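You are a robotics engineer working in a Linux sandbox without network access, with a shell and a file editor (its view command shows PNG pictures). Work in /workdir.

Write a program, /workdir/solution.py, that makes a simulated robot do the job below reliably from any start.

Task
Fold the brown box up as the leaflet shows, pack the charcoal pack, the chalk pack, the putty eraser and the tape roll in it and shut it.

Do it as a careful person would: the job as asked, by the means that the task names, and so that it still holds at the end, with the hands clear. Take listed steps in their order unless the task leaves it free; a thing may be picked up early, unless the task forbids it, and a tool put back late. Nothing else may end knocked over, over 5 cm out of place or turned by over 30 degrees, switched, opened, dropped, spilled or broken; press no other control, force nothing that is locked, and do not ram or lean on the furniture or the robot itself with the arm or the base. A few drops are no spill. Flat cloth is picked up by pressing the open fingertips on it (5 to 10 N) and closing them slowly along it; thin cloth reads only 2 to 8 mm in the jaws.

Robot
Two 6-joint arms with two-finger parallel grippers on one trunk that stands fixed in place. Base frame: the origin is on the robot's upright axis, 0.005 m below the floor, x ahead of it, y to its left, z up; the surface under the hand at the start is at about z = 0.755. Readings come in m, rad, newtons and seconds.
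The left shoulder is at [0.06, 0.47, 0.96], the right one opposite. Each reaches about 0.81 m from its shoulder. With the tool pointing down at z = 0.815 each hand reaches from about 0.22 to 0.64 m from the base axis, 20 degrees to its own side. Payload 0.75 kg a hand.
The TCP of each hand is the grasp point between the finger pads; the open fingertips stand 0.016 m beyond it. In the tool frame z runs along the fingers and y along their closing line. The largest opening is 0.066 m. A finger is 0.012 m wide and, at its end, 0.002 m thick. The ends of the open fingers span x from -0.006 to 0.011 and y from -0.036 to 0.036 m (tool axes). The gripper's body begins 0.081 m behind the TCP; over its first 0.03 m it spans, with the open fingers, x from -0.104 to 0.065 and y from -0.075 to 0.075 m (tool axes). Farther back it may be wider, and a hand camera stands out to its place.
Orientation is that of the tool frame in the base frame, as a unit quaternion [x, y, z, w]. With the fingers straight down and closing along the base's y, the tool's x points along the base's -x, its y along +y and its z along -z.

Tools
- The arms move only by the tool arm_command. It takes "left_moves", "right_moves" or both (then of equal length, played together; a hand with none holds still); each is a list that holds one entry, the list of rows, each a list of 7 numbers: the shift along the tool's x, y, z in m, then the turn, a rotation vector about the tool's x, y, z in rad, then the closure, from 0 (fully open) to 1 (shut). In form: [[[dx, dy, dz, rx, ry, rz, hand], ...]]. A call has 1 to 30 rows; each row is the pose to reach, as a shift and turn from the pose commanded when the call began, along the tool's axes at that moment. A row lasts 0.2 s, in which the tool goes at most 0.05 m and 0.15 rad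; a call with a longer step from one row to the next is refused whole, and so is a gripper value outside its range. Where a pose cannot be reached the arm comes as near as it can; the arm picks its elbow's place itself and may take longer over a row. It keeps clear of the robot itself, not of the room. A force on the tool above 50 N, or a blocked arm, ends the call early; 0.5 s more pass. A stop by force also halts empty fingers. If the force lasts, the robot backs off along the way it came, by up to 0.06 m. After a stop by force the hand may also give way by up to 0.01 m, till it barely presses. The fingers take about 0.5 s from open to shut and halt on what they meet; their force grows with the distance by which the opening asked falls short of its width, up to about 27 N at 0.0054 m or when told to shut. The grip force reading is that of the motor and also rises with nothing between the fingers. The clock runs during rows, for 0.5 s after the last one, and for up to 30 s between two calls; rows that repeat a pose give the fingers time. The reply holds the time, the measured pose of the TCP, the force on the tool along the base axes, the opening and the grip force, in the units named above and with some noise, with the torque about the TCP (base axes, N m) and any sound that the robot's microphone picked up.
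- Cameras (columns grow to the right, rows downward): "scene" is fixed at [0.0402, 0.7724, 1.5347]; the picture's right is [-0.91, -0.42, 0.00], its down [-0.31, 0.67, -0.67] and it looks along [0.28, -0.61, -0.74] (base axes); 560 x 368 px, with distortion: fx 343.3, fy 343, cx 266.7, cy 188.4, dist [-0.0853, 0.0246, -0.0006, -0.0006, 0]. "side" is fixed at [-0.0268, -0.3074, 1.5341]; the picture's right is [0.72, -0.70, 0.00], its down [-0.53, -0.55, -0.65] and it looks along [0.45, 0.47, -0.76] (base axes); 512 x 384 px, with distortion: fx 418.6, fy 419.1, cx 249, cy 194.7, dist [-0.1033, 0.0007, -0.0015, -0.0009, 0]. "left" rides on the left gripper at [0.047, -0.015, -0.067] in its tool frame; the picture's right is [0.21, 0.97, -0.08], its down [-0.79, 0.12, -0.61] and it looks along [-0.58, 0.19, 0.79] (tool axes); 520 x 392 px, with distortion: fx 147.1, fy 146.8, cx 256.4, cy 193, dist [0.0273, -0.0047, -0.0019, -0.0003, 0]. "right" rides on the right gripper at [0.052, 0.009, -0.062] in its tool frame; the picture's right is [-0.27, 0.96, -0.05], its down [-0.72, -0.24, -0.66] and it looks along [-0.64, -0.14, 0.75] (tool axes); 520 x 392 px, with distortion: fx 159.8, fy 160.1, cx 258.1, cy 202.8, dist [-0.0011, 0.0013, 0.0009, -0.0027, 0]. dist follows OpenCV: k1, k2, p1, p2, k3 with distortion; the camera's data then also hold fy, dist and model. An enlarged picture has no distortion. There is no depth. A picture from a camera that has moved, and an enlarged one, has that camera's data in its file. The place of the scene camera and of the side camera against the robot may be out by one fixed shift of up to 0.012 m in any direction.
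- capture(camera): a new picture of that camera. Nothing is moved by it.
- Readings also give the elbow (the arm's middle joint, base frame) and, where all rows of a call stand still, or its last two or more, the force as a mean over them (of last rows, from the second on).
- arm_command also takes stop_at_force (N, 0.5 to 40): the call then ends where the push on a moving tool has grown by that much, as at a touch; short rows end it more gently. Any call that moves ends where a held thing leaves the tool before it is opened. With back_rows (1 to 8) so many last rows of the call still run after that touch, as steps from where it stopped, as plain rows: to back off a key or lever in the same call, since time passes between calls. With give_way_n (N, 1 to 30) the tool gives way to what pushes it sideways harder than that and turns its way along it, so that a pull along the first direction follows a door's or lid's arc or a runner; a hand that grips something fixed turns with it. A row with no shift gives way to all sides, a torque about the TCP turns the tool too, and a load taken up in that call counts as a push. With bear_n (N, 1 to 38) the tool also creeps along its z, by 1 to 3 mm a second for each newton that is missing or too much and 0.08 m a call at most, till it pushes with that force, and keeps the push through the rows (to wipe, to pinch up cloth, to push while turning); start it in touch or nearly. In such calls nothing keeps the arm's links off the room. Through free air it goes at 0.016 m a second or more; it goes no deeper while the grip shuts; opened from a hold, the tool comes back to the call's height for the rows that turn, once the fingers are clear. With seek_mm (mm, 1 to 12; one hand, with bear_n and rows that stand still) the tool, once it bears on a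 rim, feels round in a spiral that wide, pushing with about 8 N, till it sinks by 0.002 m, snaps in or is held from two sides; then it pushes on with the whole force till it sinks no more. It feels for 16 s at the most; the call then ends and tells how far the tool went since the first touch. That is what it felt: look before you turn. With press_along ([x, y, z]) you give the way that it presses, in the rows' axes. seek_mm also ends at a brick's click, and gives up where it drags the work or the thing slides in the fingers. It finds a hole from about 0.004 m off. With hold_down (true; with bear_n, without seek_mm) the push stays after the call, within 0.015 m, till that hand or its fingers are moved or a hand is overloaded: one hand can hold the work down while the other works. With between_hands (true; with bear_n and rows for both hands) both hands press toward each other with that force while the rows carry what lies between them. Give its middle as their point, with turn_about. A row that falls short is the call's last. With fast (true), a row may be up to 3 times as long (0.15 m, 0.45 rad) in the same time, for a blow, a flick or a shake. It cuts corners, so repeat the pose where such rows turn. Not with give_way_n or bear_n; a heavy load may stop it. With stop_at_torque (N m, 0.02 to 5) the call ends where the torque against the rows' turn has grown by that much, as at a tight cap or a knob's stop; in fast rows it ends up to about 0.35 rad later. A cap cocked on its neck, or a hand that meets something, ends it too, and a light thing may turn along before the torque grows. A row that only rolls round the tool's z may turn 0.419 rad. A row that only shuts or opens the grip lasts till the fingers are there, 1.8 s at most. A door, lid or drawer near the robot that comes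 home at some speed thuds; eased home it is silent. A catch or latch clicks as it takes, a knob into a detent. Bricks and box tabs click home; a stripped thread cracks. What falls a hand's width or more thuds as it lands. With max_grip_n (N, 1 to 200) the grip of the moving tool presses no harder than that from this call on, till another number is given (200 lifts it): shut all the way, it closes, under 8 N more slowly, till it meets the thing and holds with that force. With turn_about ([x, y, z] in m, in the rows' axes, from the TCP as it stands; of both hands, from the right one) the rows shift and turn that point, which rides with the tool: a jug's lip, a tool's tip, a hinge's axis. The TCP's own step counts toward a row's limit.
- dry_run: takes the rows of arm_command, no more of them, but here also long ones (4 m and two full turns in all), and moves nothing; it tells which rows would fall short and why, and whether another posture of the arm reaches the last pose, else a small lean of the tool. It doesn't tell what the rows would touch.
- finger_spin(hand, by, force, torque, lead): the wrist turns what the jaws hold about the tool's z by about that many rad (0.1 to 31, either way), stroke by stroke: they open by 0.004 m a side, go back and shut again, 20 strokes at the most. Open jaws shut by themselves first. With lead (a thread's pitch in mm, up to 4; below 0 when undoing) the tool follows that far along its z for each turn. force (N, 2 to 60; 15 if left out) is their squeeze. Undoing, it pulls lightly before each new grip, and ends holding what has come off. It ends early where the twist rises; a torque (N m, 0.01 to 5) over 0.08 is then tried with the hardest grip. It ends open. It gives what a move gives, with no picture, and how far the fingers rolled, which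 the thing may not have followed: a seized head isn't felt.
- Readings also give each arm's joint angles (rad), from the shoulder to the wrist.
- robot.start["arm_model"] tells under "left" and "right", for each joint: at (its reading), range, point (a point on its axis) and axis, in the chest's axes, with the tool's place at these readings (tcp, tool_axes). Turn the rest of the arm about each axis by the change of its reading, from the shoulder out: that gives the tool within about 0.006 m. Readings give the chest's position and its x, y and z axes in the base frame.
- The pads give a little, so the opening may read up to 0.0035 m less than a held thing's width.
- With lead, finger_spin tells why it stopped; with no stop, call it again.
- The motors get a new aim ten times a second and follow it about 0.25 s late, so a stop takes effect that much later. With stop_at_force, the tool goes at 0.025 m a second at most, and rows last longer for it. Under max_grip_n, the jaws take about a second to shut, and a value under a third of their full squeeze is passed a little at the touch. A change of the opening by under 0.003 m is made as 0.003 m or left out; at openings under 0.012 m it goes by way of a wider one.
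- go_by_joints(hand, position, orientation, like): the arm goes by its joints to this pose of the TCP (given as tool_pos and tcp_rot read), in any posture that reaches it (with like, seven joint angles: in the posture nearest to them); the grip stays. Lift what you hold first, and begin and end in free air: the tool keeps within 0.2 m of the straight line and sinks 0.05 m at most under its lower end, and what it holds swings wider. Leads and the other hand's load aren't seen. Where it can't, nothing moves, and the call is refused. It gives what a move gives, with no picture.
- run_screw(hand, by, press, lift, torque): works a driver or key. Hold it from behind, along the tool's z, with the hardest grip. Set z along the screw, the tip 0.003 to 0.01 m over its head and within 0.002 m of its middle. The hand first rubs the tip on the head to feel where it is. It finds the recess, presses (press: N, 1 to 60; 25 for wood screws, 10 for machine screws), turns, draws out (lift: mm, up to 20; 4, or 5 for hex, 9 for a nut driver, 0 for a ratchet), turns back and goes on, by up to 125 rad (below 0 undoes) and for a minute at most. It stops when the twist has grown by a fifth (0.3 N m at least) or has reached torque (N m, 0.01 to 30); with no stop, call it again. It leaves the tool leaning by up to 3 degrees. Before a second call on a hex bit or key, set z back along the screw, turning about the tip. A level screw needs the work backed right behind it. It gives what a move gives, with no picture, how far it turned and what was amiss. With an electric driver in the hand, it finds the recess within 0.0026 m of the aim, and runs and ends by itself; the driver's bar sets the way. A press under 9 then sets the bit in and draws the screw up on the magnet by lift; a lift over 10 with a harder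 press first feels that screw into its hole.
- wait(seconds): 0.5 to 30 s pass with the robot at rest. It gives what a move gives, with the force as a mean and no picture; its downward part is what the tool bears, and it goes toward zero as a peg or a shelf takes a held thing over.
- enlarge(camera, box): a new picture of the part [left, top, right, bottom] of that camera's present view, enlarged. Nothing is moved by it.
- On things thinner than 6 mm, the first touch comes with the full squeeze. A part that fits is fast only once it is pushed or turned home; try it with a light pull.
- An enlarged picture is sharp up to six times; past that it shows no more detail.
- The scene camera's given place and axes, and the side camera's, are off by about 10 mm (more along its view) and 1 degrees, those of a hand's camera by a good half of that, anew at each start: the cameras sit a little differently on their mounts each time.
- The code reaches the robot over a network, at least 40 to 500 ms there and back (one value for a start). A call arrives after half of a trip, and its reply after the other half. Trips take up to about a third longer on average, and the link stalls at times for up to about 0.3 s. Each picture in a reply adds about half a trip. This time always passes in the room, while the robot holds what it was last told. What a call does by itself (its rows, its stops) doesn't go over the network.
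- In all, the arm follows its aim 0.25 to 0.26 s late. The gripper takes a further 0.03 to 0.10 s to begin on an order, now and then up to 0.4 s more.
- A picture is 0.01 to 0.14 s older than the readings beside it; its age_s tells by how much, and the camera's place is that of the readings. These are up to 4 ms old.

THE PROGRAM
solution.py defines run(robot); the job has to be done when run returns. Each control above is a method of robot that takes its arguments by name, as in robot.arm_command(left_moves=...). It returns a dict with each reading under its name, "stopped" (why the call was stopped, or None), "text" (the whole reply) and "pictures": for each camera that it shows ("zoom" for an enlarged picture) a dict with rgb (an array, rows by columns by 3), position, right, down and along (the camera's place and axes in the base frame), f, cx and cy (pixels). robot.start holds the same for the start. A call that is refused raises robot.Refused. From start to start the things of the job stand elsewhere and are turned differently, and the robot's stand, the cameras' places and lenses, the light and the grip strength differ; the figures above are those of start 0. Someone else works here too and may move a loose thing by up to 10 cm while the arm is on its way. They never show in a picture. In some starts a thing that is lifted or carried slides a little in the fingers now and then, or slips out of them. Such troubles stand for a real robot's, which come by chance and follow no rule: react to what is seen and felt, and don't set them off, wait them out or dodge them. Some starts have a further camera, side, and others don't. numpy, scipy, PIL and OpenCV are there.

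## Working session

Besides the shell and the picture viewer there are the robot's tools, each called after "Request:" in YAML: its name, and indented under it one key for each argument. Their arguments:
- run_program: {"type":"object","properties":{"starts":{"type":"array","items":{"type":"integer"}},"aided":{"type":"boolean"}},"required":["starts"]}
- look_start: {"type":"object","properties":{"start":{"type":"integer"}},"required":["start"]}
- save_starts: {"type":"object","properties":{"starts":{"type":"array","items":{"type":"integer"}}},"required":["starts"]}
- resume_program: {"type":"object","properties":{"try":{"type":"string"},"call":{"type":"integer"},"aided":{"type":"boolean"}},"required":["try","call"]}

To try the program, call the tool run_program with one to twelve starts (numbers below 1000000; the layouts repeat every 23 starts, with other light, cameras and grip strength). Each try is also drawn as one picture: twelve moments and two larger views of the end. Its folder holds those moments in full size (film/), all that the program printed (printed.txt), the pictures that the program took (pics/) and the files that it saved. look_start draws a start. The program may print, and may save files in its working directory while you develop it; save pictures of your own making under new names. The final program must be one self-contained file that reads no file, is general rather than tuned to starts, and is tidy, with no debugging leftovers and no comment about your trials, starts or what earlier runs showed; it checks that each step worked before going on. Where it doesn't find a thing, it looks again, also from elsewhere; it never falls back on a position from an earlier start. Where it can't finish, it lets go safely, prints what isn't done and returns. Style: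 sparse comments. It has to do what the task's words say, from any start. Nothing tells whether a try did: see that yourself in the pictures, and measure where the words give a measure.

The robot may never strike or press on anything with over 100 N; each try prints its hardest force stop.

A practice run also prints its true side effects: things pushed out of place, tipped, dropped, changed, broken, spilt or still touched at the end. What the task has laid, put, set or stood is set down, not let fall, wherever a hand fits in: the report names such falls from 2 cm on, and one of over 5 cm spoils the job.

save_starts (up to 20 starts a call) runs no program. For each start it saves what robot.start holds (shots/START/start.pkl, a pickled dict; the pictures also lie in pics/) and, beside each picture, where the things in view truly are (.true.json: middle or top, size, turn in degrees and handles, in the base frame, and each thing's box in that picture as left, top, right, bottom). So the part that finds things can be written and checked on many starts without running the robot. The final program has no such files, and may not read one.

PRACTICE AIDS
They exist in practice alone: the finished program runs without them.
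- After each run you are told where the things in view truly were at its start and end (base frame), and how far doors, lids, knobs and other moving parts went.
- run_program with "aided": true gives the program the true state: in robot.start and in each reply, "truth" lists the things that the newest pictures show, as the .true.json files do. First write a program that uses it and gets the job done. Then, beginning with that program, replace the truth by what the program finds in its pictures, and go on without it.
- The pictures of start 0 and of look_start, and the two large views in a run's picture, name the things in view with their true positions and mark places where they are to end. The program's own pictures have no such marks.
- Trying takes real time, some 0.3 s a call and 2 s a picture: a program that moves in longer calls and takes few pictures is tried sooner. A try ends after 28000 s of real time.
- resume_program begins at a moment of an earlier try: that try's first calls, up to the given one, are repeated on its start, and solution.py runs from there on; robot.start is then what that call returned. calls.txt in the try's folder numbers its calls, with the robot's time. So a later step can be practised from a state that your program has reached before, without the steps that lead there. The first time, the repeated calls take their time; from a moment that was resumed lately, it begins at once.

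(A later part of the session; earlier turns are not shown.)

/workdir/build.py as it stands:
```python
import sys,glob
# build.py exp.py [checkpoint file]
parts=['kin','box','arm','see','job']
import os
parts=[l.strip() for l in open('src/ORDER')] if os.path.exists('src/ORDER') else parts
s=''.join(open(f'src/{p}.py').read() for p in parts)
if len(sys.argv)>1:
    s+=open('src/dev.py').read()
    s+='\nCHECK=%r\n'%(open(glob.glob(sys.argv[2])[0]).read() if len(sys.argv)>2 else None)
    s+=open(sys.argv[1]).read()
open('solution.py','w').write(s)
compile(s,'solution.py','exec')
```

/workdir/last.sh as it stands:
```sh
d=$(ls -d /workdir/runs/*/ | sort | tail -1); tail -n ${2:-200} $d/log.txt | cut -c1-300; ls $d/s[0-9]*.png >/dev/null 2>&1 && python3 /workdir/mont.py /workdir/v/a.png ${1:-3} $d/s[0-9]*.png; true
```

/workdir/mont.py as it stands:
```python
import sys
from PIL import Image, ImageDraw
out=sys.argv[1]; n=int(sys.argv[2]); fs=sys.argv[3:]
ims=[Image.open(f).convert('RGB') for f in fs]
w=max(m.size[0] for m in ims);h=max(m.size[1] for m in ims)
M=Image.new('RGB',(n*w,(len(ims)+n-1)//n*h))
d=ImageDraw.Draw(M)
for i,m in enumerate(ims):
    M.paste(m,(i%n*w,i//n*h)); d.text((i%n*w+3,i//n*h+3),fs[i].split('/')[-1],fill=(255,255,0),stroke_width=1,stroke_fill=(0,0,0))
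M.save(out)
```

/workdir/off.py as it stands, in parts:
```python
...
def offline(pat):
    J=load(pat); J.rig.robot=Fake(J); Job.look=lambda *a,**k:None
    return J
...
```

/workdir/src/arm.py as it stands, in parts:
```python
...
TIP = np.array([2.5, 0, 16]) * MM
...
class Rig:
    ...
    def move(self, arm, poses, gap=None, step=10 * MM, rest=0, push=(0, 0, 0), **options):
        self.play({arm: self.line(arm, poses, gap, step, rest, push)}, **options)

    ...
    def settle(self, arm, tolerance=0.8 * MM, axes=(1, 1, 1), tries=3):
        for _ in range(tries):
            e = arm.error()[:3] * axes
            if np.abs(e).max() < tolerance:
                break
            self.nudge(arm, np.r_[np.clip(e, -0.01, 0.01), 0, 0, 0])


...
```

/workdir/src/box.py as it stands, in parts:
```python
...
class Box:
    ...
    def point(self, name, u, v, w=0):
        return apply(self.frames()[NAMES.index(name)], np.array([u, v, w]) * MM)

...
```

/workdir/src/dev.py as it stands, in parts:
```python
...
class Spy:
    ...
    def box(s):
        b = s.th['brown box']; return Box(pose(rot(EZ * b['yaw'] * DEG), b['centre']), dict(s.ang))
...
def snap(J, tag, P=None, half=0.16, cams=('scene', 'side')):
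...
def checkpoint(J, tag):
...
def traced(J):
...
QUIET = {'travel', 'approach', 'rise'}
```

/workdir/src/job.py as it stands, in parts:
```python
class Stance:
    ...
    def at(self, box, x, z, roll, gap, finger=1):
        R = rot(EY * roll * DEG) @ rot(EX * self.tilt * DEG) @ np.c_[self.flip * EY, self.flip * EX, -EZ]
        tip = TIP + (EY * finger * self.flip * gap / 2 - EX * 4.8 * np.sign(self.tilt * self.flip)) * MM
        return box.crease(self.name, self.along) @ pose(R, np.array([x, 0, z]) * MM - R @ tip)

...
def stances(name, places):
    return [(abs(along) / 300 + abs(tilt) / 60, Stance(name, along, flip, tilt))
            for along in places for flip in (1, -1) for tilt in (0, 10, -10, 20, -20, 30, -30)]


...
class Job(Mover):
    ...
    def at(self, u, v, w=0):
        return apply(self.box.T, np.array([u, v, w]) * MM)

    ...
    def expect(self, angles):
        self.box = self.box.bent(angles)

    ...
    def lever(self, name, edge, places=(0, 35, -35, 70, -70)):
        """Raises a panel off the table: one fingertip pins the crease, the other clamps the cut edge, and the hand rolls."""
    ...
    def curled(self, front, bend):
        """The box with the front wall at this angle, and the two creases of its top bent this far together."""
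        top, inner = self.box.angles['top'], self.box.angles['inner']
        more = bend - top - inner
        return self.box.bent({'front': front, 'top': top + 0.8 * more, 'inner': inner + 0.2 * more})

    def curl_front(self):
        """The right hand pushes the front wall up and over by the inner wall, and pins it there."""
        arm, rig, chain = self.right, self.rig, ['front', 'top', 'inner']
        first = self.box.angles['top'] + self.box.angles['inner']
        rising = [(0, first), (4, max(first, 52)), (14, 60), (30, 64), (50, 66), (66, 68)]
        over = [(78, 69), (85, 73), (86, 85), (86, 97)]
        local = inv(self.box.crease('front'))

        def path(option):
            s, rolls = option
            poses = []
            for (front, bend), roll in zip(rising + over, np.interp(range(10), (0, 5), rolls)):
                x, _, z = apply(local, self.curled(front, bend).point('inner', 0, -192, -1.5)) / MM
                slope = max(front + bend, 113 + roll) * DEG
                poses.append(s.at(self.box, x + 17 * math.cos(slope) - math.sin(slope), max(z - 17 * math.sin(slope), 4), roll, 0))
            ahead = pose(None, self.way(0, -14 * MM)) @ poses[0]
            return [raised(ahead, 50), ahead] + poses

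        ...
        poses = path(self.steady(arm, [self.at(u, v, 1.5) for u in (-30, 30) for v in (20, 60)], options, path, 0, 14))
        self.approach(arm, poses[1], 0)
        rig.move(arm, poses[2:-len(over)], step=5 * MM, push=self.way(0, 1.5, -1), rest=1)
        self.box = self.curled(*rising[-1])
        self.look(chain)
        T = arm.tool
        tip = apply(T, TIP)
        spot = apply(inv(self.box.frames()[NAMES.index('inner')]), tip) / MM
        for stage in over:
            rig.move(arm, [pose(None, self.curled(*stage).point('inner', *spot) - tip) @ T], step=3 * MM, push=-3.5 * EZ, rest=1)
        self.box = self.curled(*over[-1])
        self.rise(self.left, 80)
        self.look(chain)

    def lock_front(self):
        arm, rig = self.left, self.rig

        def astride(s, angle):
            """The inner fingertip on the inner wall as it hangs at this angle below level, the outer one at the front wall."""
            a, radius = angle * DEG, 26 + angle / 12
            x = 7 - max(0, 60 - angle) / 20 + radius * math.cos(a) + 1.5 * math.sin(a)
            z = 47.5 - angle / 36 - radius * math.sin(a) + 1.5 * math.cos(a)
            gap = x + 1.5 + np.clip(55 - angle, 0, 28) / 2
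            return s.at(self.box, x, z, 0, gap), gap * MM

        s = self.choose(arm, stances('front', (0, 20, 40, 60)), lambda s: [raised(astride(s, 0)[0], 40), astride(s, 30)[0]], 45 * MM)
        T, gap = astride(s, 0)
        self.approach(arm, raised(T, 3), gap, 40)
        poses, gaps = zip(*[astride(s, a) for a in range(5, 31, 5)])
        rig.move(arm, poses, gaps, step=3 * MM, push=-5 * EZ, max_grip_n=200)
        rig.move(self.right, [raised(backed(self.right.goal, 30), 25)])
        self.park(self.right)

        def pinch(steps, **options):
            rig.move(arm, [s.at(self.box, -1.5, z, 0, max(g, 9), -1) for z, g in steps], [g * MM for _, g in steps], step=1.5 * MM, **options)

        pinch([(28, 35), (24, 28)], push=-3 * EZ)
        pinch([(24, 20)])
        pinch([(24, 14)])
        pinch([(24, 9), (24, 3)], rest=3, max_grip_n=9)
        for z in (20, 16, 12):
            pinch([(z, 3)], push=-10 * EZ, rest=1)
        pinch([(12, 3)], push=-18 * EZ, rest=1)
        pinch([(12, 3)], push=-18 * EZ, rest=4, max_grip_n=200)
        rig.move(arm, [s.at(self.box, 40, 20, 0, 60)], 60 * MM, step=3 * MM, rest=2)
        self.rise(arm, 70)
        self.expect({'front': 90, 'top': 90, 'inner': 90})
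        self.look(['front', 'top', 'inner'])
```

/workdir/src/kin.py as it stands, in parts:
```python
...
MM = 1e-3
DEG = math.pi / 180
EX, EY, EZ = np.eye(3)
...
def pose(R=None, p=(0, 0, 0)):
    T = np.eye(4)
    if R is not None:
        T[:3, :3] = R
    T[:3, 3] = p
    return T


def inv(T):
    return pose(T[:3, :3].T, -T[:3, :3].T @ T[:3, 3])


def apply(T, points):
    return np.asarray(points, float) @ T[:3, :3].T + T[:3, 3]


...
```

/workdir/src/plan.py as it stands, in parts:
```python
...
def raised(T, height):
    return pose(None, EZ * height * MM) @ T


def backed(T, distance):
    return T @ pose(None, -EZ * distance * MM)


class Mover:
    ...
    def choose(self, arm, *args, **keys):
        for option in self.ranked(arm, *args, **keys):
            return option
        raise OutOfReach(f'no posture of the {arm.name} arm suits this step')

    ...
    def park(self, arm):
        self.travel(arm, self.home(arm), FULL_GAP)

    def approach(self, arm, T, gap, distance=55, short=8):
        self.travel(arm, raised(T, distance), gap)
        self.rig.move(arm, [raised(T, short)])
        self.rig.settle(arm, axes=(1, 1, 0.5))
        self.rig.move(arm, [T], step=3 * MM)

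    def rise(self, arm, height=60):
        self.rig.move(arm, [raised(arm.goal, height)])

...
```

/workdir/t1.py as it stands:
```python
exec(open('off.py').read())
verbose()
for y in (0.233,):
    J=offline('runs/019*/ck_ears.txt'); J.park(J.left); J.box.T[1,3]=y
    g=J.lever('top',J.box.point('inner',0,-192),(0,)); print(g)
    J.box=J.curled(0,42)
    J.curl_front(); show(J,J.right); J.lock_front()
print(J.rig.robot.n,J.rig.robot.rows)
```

```bash
cd /workdir
python3 - <<'EOF'
s=open('src/job.py').read()
s=s.replace("'top': top + 0.8 * more, 'inner': inner + 0.2 * more","'top': top + 0.4 * more, 'inner': inner + 0.6 * more")
s=s.replace('''        for stage in over:
            rig.move(arm, [pose(None, self.curled(*stage).point('inner', *spot) - tip) @ T], step=3 * MM, push=-3.5 * EZ, rest=1)
''','''        rig.move(arm, [pose(None, self.curled(*stage).point('inner', *spot) - tip) @ T for stage in over], step=3 * MM, push=-3.5 * EZ, rest=1)
''')
s=s.replace("(14, 60), (30, 64), (50, 66), (66, 68)]","(14, 62), (30, 68), (50, 72), (66, 74)]").replace("[(78, 69), (85, 73), (86, 85), (86, 97)]","[(76, 78), (83, 84), (85, 92), (85, 99)]")
s=s[:s.index('    def lock_front')]+'''    def lock_front(self):
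        arm, rig = self.left, self.rig
        pinned = self.right.goal

        def astride(s, angle, roll=13, radius=30, sink=0):
            """The inner fingertip on the inner wall as it hangs at this angle below level, the outer finger on the front wall's edge."""
            a, r = angle * DEG, roll * DEG
            x = angle / 18 + radius * math.cos(a) + 1.5 * math.sin(a)
            z = 50 - sink - radius * math.sin(a) + 1.5 * math.cos(a)
            dx, dz = x + 2 + max(0, 45 - angle) / 4, 46 - z
            gap = dx * math.cos(r) + dz * math.sin(r) - 0.123 * max(0, dz * math.cos(r) - dx * math.sin(r))
            return s.at(self.box, x, z, roll, gap), gap * MM

        def follow(angles, squeeze=0, **options):
            poses, gaps = zip(*[astride(s, a) for a in angles])
            rig.move(arm, poses, np.array(gaps) - squeeze * MM, step=3 * MM, **options)

        s = self.choose(arm, stances('front', (0, 20, 40, 60)), lambda s: [raised(astride(s, 0)[0], 40), astride(s, 90)[0]], 40 * MM)
        T, gap = astride(s, 0)
        self.approach(arm, raised(T, 3), gap, 40)
        follow(range(5, 26, 5), push=-4 * EZ, max_grip_n=12)
        follow(range(30, 41, 5), push=-4 * EZ)
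        rig.move(self.right, [raised(backed(pinned, 20), 10)])
        follow(range(45, 56, 5), 1, push=-2 * EZ)
        follow(range(60, 71, 5), 1, push=-2 * EZ)
        follow(range(75, 91, 5), 2, push=-2 * EZ)
        follow([90], 8, push=-2 * EZ, rest=3)
        rig.heard = ''
        T, gap = astride(s, 90, 3)
        rig.move(arm, [T], 2 * MM, step=2 * MM, push=-4 * EZ, rest=1)
        rig.move(arm, [raised(T, -6)], step=2 * MM, push=-20 * EZ, rest=1)
        if 'click' not in rig.heard:
            rig.move(arm, [T], step=2 * MM, push=-3 * EZ, max_grip_n=8)
            u = apply(inv(self.box.T) @ pinned, TIP)[0] / MM
            T = pose(None, self.at(u, -85, 49) - apply(pinned, TIP)) @ pinned
            rig.move(self.right, [raised(T, 12)])
            rig.settle(self.right)
            for force in (8, 16, 24):
                rig.move(self.right, [T], step=3 * MM, push=-force * EZ, rest=2)
            self.rise(self.right, 40)
        self.park(self.right)
        rig.move(arm, [s.at(self.box, 40, 20, 0, 60)], 60 * MM, step=3 * MM, rest=2)
        self.rise(arm, 70)
        self.expect({'front': 90, 'top': 90, 'inner': 90})
        self.look(['front', 'top', 'inner'])
'''
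open('src/job.py','w').write(s)
EOF
cat > src/e2.py <<'EOF'
Job.look=true_look
def experiment(J,rig,L,R,spy):
    traced(J); QUIET.add('lever')
    for i in range(2):
        g=J.lever('inner',J.box.point('inner',0,-192),(0,)); J.expect({'inner':0.5*(g+J.box.angles['inner'])}); J.look(['top','inner'])
    checkpoint(J,'lev')
    J.curl_front()
    checkpoint(J,'pin')
    J.lock_front()
    snap(J,'end')
    checkpoint(J,'front')
EOF
python3 t1.py | tail -3 && python3 build.py src/e2.py 'runs/019*/ck_ears.txt'
```

```text
 right tip [-76. -70.  51.] z [ 0.    0.71 -0.71] x [-1. -0. -0.] q [1.05 0.99 1.02 0.75 0.55 0.51] clear 63
lock_front left tip [ 55. -86.  61.] z [-0.34 -0.21 -0.92] x [ 0.94 -0.08 -0.33] q [ 0.52  0.89  1.02  0.37  1.45 -2.74] clear 12
42 311
```

Request:
resume_program:
  try: "019_start2"
  call: 190
  aided: true

```text
start 2: the program ran to its end; ended at 563 s after 83 calls; force stops 0; side effects: none; picture: runs/026_start2/film.png
truly, at the start (base frame, m): brown box middle [0.425, 0.055, 0.745], turned -12.0 degrees; charcoal pack middle [0.48, -0.273, 0.76], turned 85.0 degrees; brown box inside top [0.426, 0.057, 0.746], turned -12.0 degrees; chalk pack middle [0.393, -0.245, 0.76], turned -92.0 degrees; putty eraser middle [0.332, -0.24, 0.759], turned -142.0 degrees; tape roll middle [0.276, -0.197, 0.76], turned 174.0 degrees; brown box left side middle [0.314, 0.078, 0.745], turned to 0.0 degrees (shut 90.0, open 0.0); brown box left front ear middle [0.289, -0.041, 0.745], turned to -0.0 degrees (shut 90.0, open 0.0); brown box front wall middle [0.401, -0.062, 0.745], turned to -0.0 degrees (shut 90.0, open 0.0); brown box wall top middle [0.396, -0.087, 0.745], turned to 0.0 degrees (shut 90.0, open 0.0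); brown box inner wall middle [0.391, -0.112, 0.745], turned to 0.0 degrees (shut 90.0, open 0.0); brown box left back ear middle [0.338, 0.194, 0.745], turned to 0.0 degrees (shut 90.0, open 0.0); brown box back wall middle [0.45, 0.172, 0.745], turned to -0.0 degrees (shut 90.0, open 0.0); brown box right side middle [0.537, 0.032, 0.745], turned to 0.0 degrees (shut 90.0, open 0.0); red drape middle [0.322, -0.421, 0.762], its own corners [[0.293, -0.4, 0.744], [0.235, -0.459, 0.76], [0.382, -0.494, 0.744], [0.361, -0.339, 0.744]], 28% lying open; brown box right front ear middle [0.512, -0.087, 0.745], turned to -0.0 degrees (shut 90.0, open 0.0)
truly, at the end (base frame, m): brown box middle [0.411, 0.232, 0.745], turned 0.0 degrees; charcoal pack middle [0.48, -0.273, 0.76], turned 85.0 degrees; brown box inside top [0.411, 0.233, 0.746], turned 0.0 degrees; chalk pack middle [0.393, -0.245, 0.76], turned -92.0 degrees; putty eraser middle [0.332, -0.24, 0.759], turned -142.0 degrees; tape roll middle [0.276, -0.197, 0.76], turned 174.0 degrees; brown box right front ear middle [0.477, 0.137, 0.771], turned to 88.4 degrees (shut 90.0, open 0.0); brown box inner wall middle [0.41, 0.082, 0.786], turned to 52.9 degrees (shut 90.0, open 0.0); brown box front wall middle [0.411, 0.114, 0.753], turned to 22.3 degrees (shut 90.0, open 0.0); brown box wall top middle [0.41, 0.09, 0.763], turned to 0.8 degrees (shut 90.0, open 0.0); brown box right side middle [0.506, 0.231, 0.767], turned to 81.8 degrees (shut 90.0, open 0.0); brown box left front ear middle [0.343, 0.132, 0.771], turned to 75.9 degrees (shut 90.0, open 0.0); brown box left side middle [0.316, 0.232, 0.767], turned to 81.3 degrees (shut 90.0, open 0.0); brown box right back ear middle [0.507, 0.35,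 0.767], turned to -1.1 degrees (shut 90.0, open 0.0); brown box back wall middle [0.412, 0.351, 0.745], turned to -0.0 degrees (shut 90.0, open 0.0); brown box left back ear middle [0.316, 0.351, 0.767], turned to -1.1 degrees (shut 90.0, open 0.0)
truly, parts that move: brown box left side turns from 90 (shut) to 0 (open) degrees: 0 at the start, 0 to 89.8 on the way, 81.3 at the end; brown box left front ear turns from 90 (shut) to 0 (open) degrees: -0 at the start, -0 to 88.7 on the way, 75.9 at the end; brown box front wall turns from 90 (shut) to 0 (open) degrees: -0 at the start, -0.8 to 45 on the way, 22.3 at the end; brown box wall top turns from 90 (shut) to 0 (open) degrees: 0 at the start, 0 to 10.2 on the way, 0.8 at the end; brown box inner wall turns from 90 (shut) to 0 (open) degrees: 0 at the start, 0 to 92.1 on the way, 52.9 at the end; brown box left back ear turns from 90 (shut) to 0 (open) degrees: 0 at the start, -1.1 to 0 on the way, -1.1 at the end; brown box back wall turns from 90 (shut) to 0 (open) degrees: -0 at the start, -2 to 0.9 on the way, -0 at the end; brown box right side turns from 90 (shut) to 0 (open) degrees: 0 at the start, 0 to 92 on the way, 81.8 at the end
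```

```bash
cd /workdir && ./last.sh 2 | sed 's/ s-=81 fe-=89 s+=82 fe+=88//'
```

```text
#206 LOOK [412, 230] -1 inner=28 fe+=88 fe-=89 s+=82 s-=81
#220 LOOK [412, 233] -1 inner=46 fe+=88 fe-=89 s+=82 s-=81
CHECKPOINT lev call 220
#228 steady:9 l e[0,1,0] g18 [-29.7,58.6,1.5] F[3,-1,22] o0.0 box [412,233,745] -1 t0
#232 curl_front:23 r e[3,-2,2] g17 [-78.7,-96.1,63.9] F[-8,-19,4] o0.0 box [412,233,745] -1 t0 front=45 top=10 inner=92
#236 LOOK [412, 233] -1 fe-=89 inner=92 top=10 s-=81 front=45 s+=82 fe+=88
#237 curl_front:29 r e[3,3,9] g18 [-81.6,-58.0,41.8] F[-9,-19,6] o0.0 box [412,233,745] -1 t0 front=27 inner=54
#242 LOOK [412, 233] -1 fe-=89 s-=81 front=27 inner=54 fe+=88 s+=82
CHECKPOINT pin call 242
#247 follow:2 l e[0,-1,6] g0 [55.0,-83.6,38.7] F[4,-2,5] o38.2 box [412,233,745] -1 t0 front=27 inner=54
#248 follow:2 l e[1,-2,5] g0 [54.4,-82.9,32.0] F[-2,2,5] o31.0 box [412,233,745] -1 t0 front=27 inner=54 s-=81 fe-=89 s+=82 fe+=90
#249 lock_front:22 r e[-1,-1,2] g17 [-77.3,-68.5,73.5] F[11,21,-8] o0.0 box [412,233,745] -1 t0 front=27 inner=54 s-=81 fe-=89 s+=82 fe+=90
#250 follow:2 l e[-2,1,1] g0 [57.7,-88.2,29.8] F[-9,6,4] o24.8 box [412,233,745] -1 t0 front=27 inner=54 s-=81 fe-=89 s+=81 fe+=88
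#251 follow:2 l e[0,0,2] g0 [55.7,-90.0,23.9] F[-21,13,4] o19.1 box [412,233,745] -1 t0 front=27 inner=54 s-=81 fe-=89 s+=81 fe+=89
#252 follow:2 l e[0,-1,2] g0 [55.2,-94.6,21.1] F[-23,13,4] o9.0 box [412,233,745] -1 t0 front=27 inner=54 s-=81 fe-=89 s+=81 fe+=90
#253 follow:2 l e[0,0,2] g9 [55.1,-94.7,21.1] F[-2,2,5] o5.8 box [412,233,745] -1 t0 front=27 inner=54 s-=81 fe-=89 s+=81 fe+=92
#254 lock_front:29 l e[0,1,2] g5 [55.1,-94.7,19.8] F[-26,17,6] o2.9 box [412,233,745] -1 t0 front=27 inner=54 s-=81 fe-=89 s+=82 fe+=90
#255 lock_front:30 l e[2,0,5] g5 [53.3,-93.7,11.1] F[-9,5,25] o2.9 box [412,233,745] -1 t0 front=27 inner=54 s-=81 fe-=89 s+=92 fe+=91
#256 lock_front:32 l e[1,1,4] g5 [53.9,-94.1,17.9] F[-3,1,-8] o2.9 box [413,232,748] -1 t1 front=27 inner=54 s-=81 fe-=89 s+=91 fe+=90
#257 lock_front:35 r e[-1,0,2] g18 [-78.0,-85.4,59.2] F[11,20,-8] o0.0 box [413,232,748] -1 t1 front=27 inner=54 s-=81 fe-=89 s+=91 fe+=90
#258 lock_front:36 r e[1,1,1] g17 [-80.1,-86.1,59.5] F[7,12,-8] o0.0 box [413,232,748] -1 t1 front=27 inner=54 s-=81 fe-=89 s+=91 fe+=90
#259 lock_front:36 r e[0,-2,-2] g17 [-78.4,-83.4,63.4] F[-10,-17,5] o0.0 box [413,232,748] -1 t1 front=27 inner=54 s-=81 fe-=89 s+=91 fe+=90
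#260 lock_front:36 r e[0,0,1] g17 [-78.3,-85.1,60.0] F[11,19,-8] o0.0 box [413,232,748] -1 t1 front=27 inner=54 s-=81 fe-=89 s+=91 fe+=90
#261 lock_front:38 r e[-3,5,4] g17 [-75.4,-89.8,44.6] F[-5,-12,12] o0.0 box [413,233,748] -1 t2 front=26 inner=53 s-=89 fe-=84 s+=89 fe+=90
#262 lock_front:38 r e[-4,7,5] g18 [-74.8,-92.1,44.1] F[7,6,15] o0.0 box [412,233,752] 0 t3 front=24 inner=53 back=-2 s-=90 fe-=83 s+=89 fe+=91
#263 lock_front:38 r e[-4,9,5] g18 [-74.9,-94.1,43.9] F[13,19,22] o0.0 box [411,232,755] 0 t5 front=23 inner=53 back=-2 s-=90 fe-=83 s+=88 fe+=92
#266 lock_front:41 l e[0,0,0] g0 [55.8,-86.0,21.9] F[-26,18,2] o60.5 box [411,232,745] 0 t0 front=22 inner=53 s-=81 fe-=76 s+=82 fe+=88
#271 LOOK [411, 232] 0 fe+=88 inner=53 front=22 s+=82 fe-=76 s-=81
CHECKPOINT front call 273
CHECKPOINT end call 273
```

```bash
cd /workdir && python3 - <<'EOF'
s=open('src/job.py').read()
s=s.replace("'top': top + 0.4 * more, 'inner': inner + 0.6 * more","'top': top + 0.2 * more, 'inner': inner + 0.8 * more")
s=s.replace("(4, max(first, 52)), (14, 62), (30, 68), (50, 72), (66, 74)]","(1, 66), (6, 88), (22, 90), (42, 90), (62, 90)]").replace("[(76, 78), (83, 84), (85, 92), (85, 99)]","[(70, 90), (78, 90), (84, 92), (87, 97)]")
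s=s.replace("x + 17 * math.cos(slope) - math.sin(slope), max(z - 17 *","x + 19 * math.cos(slope) - math.sin(slope), max(z - 19 *")
open('src/job.py','w').write(s)
EOF
cat > src/e2.py <<'EOF'
Job.look=true_look
def experiment(J,rig,L,R,spy):
    traced(J); QUIET.add('lever')
    J.curl_front()
    checkpoint(J,'pin')
    assert J.box.angles['front']>75
    J.lock_front()
    snap(J,'end')
    checkpoint(J,'front')
EOF
python3 t1.py | tail -3 && python3 build.py src/e2.py 'runs/026*/ck_lev.txt'
```

```text
 right tip [-76. -73.  52.] z [ 0.    0.71 -0.71] x [-1. -0. -0.] q [1.04 0.98 1.04 0.76 0.54 0.5 ] clear 64
lock_front left tip [ 55. -86.  61.] z [-0.34 -0.21 -0.92] x [ 0.94 -0.08 -0.33] q [ 0.52  0.89  1.02  0.37  1.45 -2.74] clear 13
42 306
```

Request:
resume_program:
  try: "026_start2"
  call: 220
  aided: true

```text
start 2: the program ran to its end; ended at 539 s after 35 calls; force stops 1, the hardest at 50 N; side effects: kit box roll is still touched; kit box inner is still touched; picture: runs/027_start2/film.png
truly, at the start (base frame, m): brown box middle [0.425, 0.055, 0.745], turned -12.0 degrees; charcoal pack middle [0.48, -0.273, 0.76], turned 85.0 degrees; brown box inside top [0.426, 0.057, 0.746], turned -12.0 degrees; chalk pack middle [0.393, -0.245, 0.76], turned -92.0 degrees; putty eraser middle [0.332, -0.24, 0.759], turned -142.0 degrees; tape roll middle [0.276, -0.197, 0.76], turned 174.0 degrees; brown box left side middle [0.314, 0.078, 0.745], turned to 0.0 degrees (shut 90.0, open 0.0); brown box left front ear middle [0.289, -0.041, 0.745], turned to -0.0 degrees (shut 90.0, open 0.0); brown box front wall middle [0.401, -0.062, 0.745], turned to -0.0 degrees (shut 90.0, open 0.0); brown box wall top middle [0.396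, -0.087, 0.745], turned to 0.0 degrees (shut 90.0, open 0.0); brown box inner wall middle [0.391, -0.112, 0.745], turned to 0.0 degrees (shut 90.0, open 0.0); brown box left back ear middle [0.338, 0.194, 0.745], turned to 0.0 degrees (shut 90.0, open 0.0); brown box back wall middle [0.45, 0.172, 0.745], turned to -0.0 degrees (shut 90.0, open 0.0); brown box right side middle [0.537, 0.032, 0.745], turned to 0.0 degrees (shut 90.0, open 0.0); red drape middle [0.322, -0.421, 0.762], its own corners [[0.293, -0.4, 0.744], [0.235, -0.459, 0.76], [0.382, -0.494, 0.744], [0.361, -0.339, 0.744]], 28% lying open; brown box right front ear middle [0.512, -0.087, 0.745], turned to -0.0 degrees (shut 90.0, open 0.0)
truly, at the end (base frame, m): brown box middle [0.415, 0.215, 0.745], turned 0.0 degrees; charcoal pack middle [0.48, -0.273, 0.76], turned 85.0 degrees; brown box inside top [0.415, 0.217, 0.746], turned 0.0 degrees; chalk pack middle [0.393, -0.245, 0.76], turned -92.0 degrees; putty eraser middle [0.332, -0.24, 0.759], turned -142.0 degrees; tape roll middle [0.276, -0.197, 0.76], turned 174.0 degrees; brown box right front ear middle [0.478, 0.121, 0.768], turned to 88.9 degrees (shut 90.0, open 0.0); brown box wall top middle [0.414, 0.111, 0.793], turned to 6.7 degrees (shut 90.0, open 0.0); brown box inner wall middle [0.414, 0.131, 0.786], turned to 118.7 degrees (shut 90.0, open 0.0); brown box left front ear middle [0.351, 0.121, 0.768], turned to 88.9 degrees (shut 90.0, open 0.0); brown box front wall middle [0.414, 0.115, 0.767], turned to 81.0 degrees (shut 90.0, open 0.0); brown box left side middle [0.323, 0.215, 0.767], turned to 88.6 degrees (shut 90.0, open 0.0); brown box right side middle [0.507, 0.215, 0.767], turned to 88.6 degrees (shut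 90.0, open 0.0); brown box left back ear middle [0.322, 0.334, 0.767], turned to -1.1 degrees (shut 90.0, open 0.0); brown box right back ear middle [0.507, 0.333, 0.767], turned to -1.1 degrees (shut 90.0, open 0.0); brown box back wall middle [0.415, 0.334, 0.745], turned to -0.1 degrees (shut 90.0, open 0.0)
truly, parts that move: brown box left side turns from 90 (shut) to 0 (open) degrees: 0 at the start, 0 to 88.8 on the way, 88.6 at the end; brown box left front ear turns from 90 (shut) to 0 (open) degrees: -0 at the start, -0 to 96.6 on the way, 88.9 at the end; brown box front wall turns from 90 (shut) to 0 (open) degrees: -0 at the start, -0.8 to 86.9 on the way, 81 at the end; brown box wall top turns from 90 (shut) to 0 (open) degrees: 0 at the start, 0 to 10.5 on the way, 6.7 at the end; brown box inner wall turns from 90 (shut) to 0 (open) degrees: 0 at the start, 0 to 127.3 on the way, 118.7 at the end; brown box left back ear turns from 90 (shut) to 0 (open) degrees: 0 at the start, -1.1 to 0 on the way, -1.1 at the end; brown box back wall turns from 90 (shut) to 0 (open) degrees: -0 at the start, -2.4 to 0.2 on the way, -0.1 at the end; brown box right side turns from 90 (shut) to 0 (open) degrees: 0 at the start, 0 to 88.8 on the way, 88.6 at the end
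```

```bash
cd /workdir && ./last.sh 2 | sed 's/ s-=81 fe-=89 s+=82 fe+=88//'
```

```text
#228 steady:9 l e[2,1,0] g17 [-31.9,59.4,1.3] F[7,-4,25] o0.0 box [412,233,745] -1 t0
#232 curl_front:23 r e[2,-1,2] g17 [-77.8,-98.5,57.2] F[-8,-19,5] o0.0 box [412,233,745] -1 t0 front=45 top=10 inner=98
#236 LOOK [412, 233] -1 fe-=89 inner=98 top=10 s-=81 front=45 s+=82 fe+=88
#237 curl_front:29 r e[0,1,2] g17 [-78.1,-60.3,49.4] F[-9,-18,8] o0.0 box [412,233,745] -1 t0 front=82 top=9 inner=97 s-=82 fe-=96 s+=82 fe+=88
#242 LOOK [412, 233] -1 fe-=96 inner=98 top=9 s-=83 front=82 fe+=88 s+=82
CHECKPOINT pin call 242
#247 follow:2 l e[0,0,-4] g1 [55.6,-84.6,48.2] F[8,-4,16] o38.2 box [412,232,745] -1 t0 front=82 top=9 inner=105 s-=85 fe-=95 s+=83 fe+=88
#248 follow:2 l e[-1,1,-11] g10 [56.1,-85.9,47.9] F[3,1,22] o36.7 box [412,232,745] -1 t0 front=82 top=9 inner=106 s-=86 fe-=94 s+=84 fe+=88
#249 lock_front:22 r e[-1,-1,2] g17 [-77.1,-72.5,73.9] F[9,20,-8] o0.0 box [413,231,748] -1 t2 front=82 top=9 inner=108 back=-2 s-=86 fe-=94 s+=84 fe+=88
#250 follow:2 l e[-2,4,-17] g11 [57.6,-91.6,47.4] F[-8,6,20] o34.9 box [413,230,752] -1 t4 front=83 top=9 inner=110 back=-2 s-=87 fe-=93 s+=85 fe+=88
#251 follow:2 l e[-2,5,-21] g11 [58.2,-95.4,47.0] F[-21,14,22] o34.6 box [414,228,759] 0 t8 front=83 top=9 inner=113 back=-2 s-=88 fe-=92 s+=86 fe+=89
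#252 follow:2 l e[-3,7,-21] g11 [58.4,-102.5,44.3] F[-16,9,20] o34.6 box [414,224,776] -1 t19 front=86 top=9 inner=122 back=-2 s-=88 fe-=89 s+=88 fe+=89
#253 follow:2 l e[-3,12,-20] g10 [58.7,-107.6,43.0] F[3,-4,18] o31.0 box [414,220,785] 0 t25 front=87 top=9 inner=127 back=-2 s-=89 fe-=89 s+=89 fe+=89
#254 lock_front:29 l e[-3,15,-25] g10 [59.0,-109.4,46.2] F[-2,-4,21] o24.8 box [414,225,775] 0 t18 front=82 top=9 inner=118 back=-2 s-=88 fe-=89 s+=88 fe+=89
  #255 ! stops so far: 1, the hardest at 50 N | stopped in row 5 (left hand): the force on the tool passed its limit at 50 N (the readings are from after the stop); the commanded pose is now the measured one
#255 lock_front:30 l e[-3,19,-28] g0 [59.5,-112.7,43.3] F[-12,9,1] o34.9 box [414,217,745] 0 t0 front=82 top=7 inner=121 s-=89 fe-=89 s+=89 fe+=89
k_front
    rig.move(arm, [raised(T, -6)], step=2 * MM, push=-20 * EZ, rest=1)
    ~~~~~~~~^^^^^^^^^^^^^^^^^^^^^^^^^^^^^^^^^^^^^^^^^^^^^^^^^^^^^^^^^^
  File "solution.py", line 425, in move
    self.play({arm: self.line(arm, poses, gap, step, rest, push)}, **options)
    ~~~~~~~~~^^^^^^^^^^^^^^^^^^^^^^^^^^^^^^^^^^^^^^^^^^^^^^^^^^^^^^^^^^^^^^^^
  File "solution.py", line 1134, in f
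    try: play(s, tracks, **k)
         ~~~~^^^^^^^^^^^^^^^^
  File "solution.py", line 410, in play
    raise Stopped(reply['stopped'])
<run_path>.Stopped: stopped in row 5 (left hand): the force on the tool passed its limit at 50 N (the readings are from after the stop); the commanded pose is now the measured one

CHECKPOINT end call 255
```

```bash
cd /workdir && ls && wc -l src/* && cat build.py last.sh off.py
```

```text
a1.py
a2.py
a3.py
a4.py
a5.py
a6.py
a7.py
a8.py
a9.py
build.py
d2.py
dump.py
fits.pkl
last.sh
lib.py
mont.py
off.py
pics
rect.py
runs
shots
solution.py
src
start0
t1.py
t2.py
top.py
v
    6 src/ORDER
  192 src/arm.py
  168 src/box.py
  128 src/dev.py
   39 src/e1.py
    9 src/e2.py
   38 src/e3.py
  244 src/job.py
   99 src/kin.py
  159 src/plan.py
  149 src/see.py
 1231 total
import sys,glob
# build.py exp.py [checkpoint file]
parts=['kin','box','arm','see','job']
import os
parts=[l.strip() for l in open('src/ORDER')] if os.path.exists('src/ORDER') else parts
s=''.join(open(f'src/{p}.py').read() for p in parts)
if len(sys.argv)>1:
    s+=open('src/dev.py').read()
    s+='\nCHECK=%r\n'%(open(glob.glob(sys.argv[2])[0]).read() if len(sys.argv)>2 else None)
    s+=open(sys.argv[1]).read()
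open('solution.py','w').write(s)
compile(s,'solution.py','exec')
d=$(ls -d /workdir/runs/*/ | sort | tail -1); tail -n ${2:-200} $d/log.txt | cut -c1-300; ls $d/s[0-9]*.png >/dev/null 2>&1 && python3 /workdir/mont.py /workdir/v/a.png ${1:-3} $d/s[0-9]*.png; true
# offline helpers: load a checkpoint without the robot
import pickle, json, glob, os, sys
exec(''.join(open(f'/workdir/src/{p.strip()}.py').read() for p in open('/workdir/src/ORDER')))
import builtins
_p=print
exec(open('/workdir/src/dev.py').read())
print=builtins.print
np.set_printoptions(suppress=True, linewidth=200, precision=3)
def load(pat):
    b,n=open(sorted(glob.glob(pat))[-1]).read().split()
    return Packer.unpack(pickle.loads(zlib.decompress(base64.b64decode(b))))
class Fake:
    """perfect robot for planning tests"""
    class Refused(Exception): pass
    def __init__(s,J): s.J=J; s.n=0; s.rows=0; s.last={}
    def state(s): return ''
    def reply(s):
        s.n+=1; r={'text':'','stopped':None}
        for a in s.J.rig.arms.values():
            q=(a.aim-a.offsets) if a.aim is not None else a.q; T=a.kin.forward(q); n=a.name
            r[n+'_tcp_rot']=Rotation.from_matrix(T[:3,:3]).as_quat(); r[n+'_tool_pos']=T[:3,3]; r[n+'_joint angles']=np.insert(q,2,0)
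            r[n+'_opening']=s.opening(a); r[n+'_ft_force']=[0,0,0]; r[n+'_grip_force']=0
        s.last=r
        return r
    def opening(s,a):
        f=sys._getframe()
        while f:
            if f.f_code.co_name=='lever': return a.gap+0.008
            f=f.f_back
        return max(a.gap,0.0025)
    def arm_command(s,**k):
        s.rows+=len((k.get('left_moves') or k.get('right_moves'))[0]); return s.reply()
    def wait(s,**k): return s.reply()
    def go_by_joints(s,**k): return s.reply()
def offline(pat):
    J=load(pat); J.rig.robot=Fake(J); Job.look=lambda *a,**k:None
    return J
def show(J,arm,tag=''):
    T=inv(J.box.T)@arm.goal
    print(tag,arm.name,'tip',np.round(apply(T,TIP)*1000),'z',T[:3,2].round(2),'x',T[:3,0].round(2),'q',arm.aim.round(2),'clear',round(J.clearance_test(arm,True)(arm.aim,arm.gap)*1000))
def verbose():
    ap=Mover.approach
    def f(J,arm,*a,**k): ap(J,arm,*a,**k); show(J,arm,sys._getframe(1).f_code.co_name)
    Mover.approach=f
```

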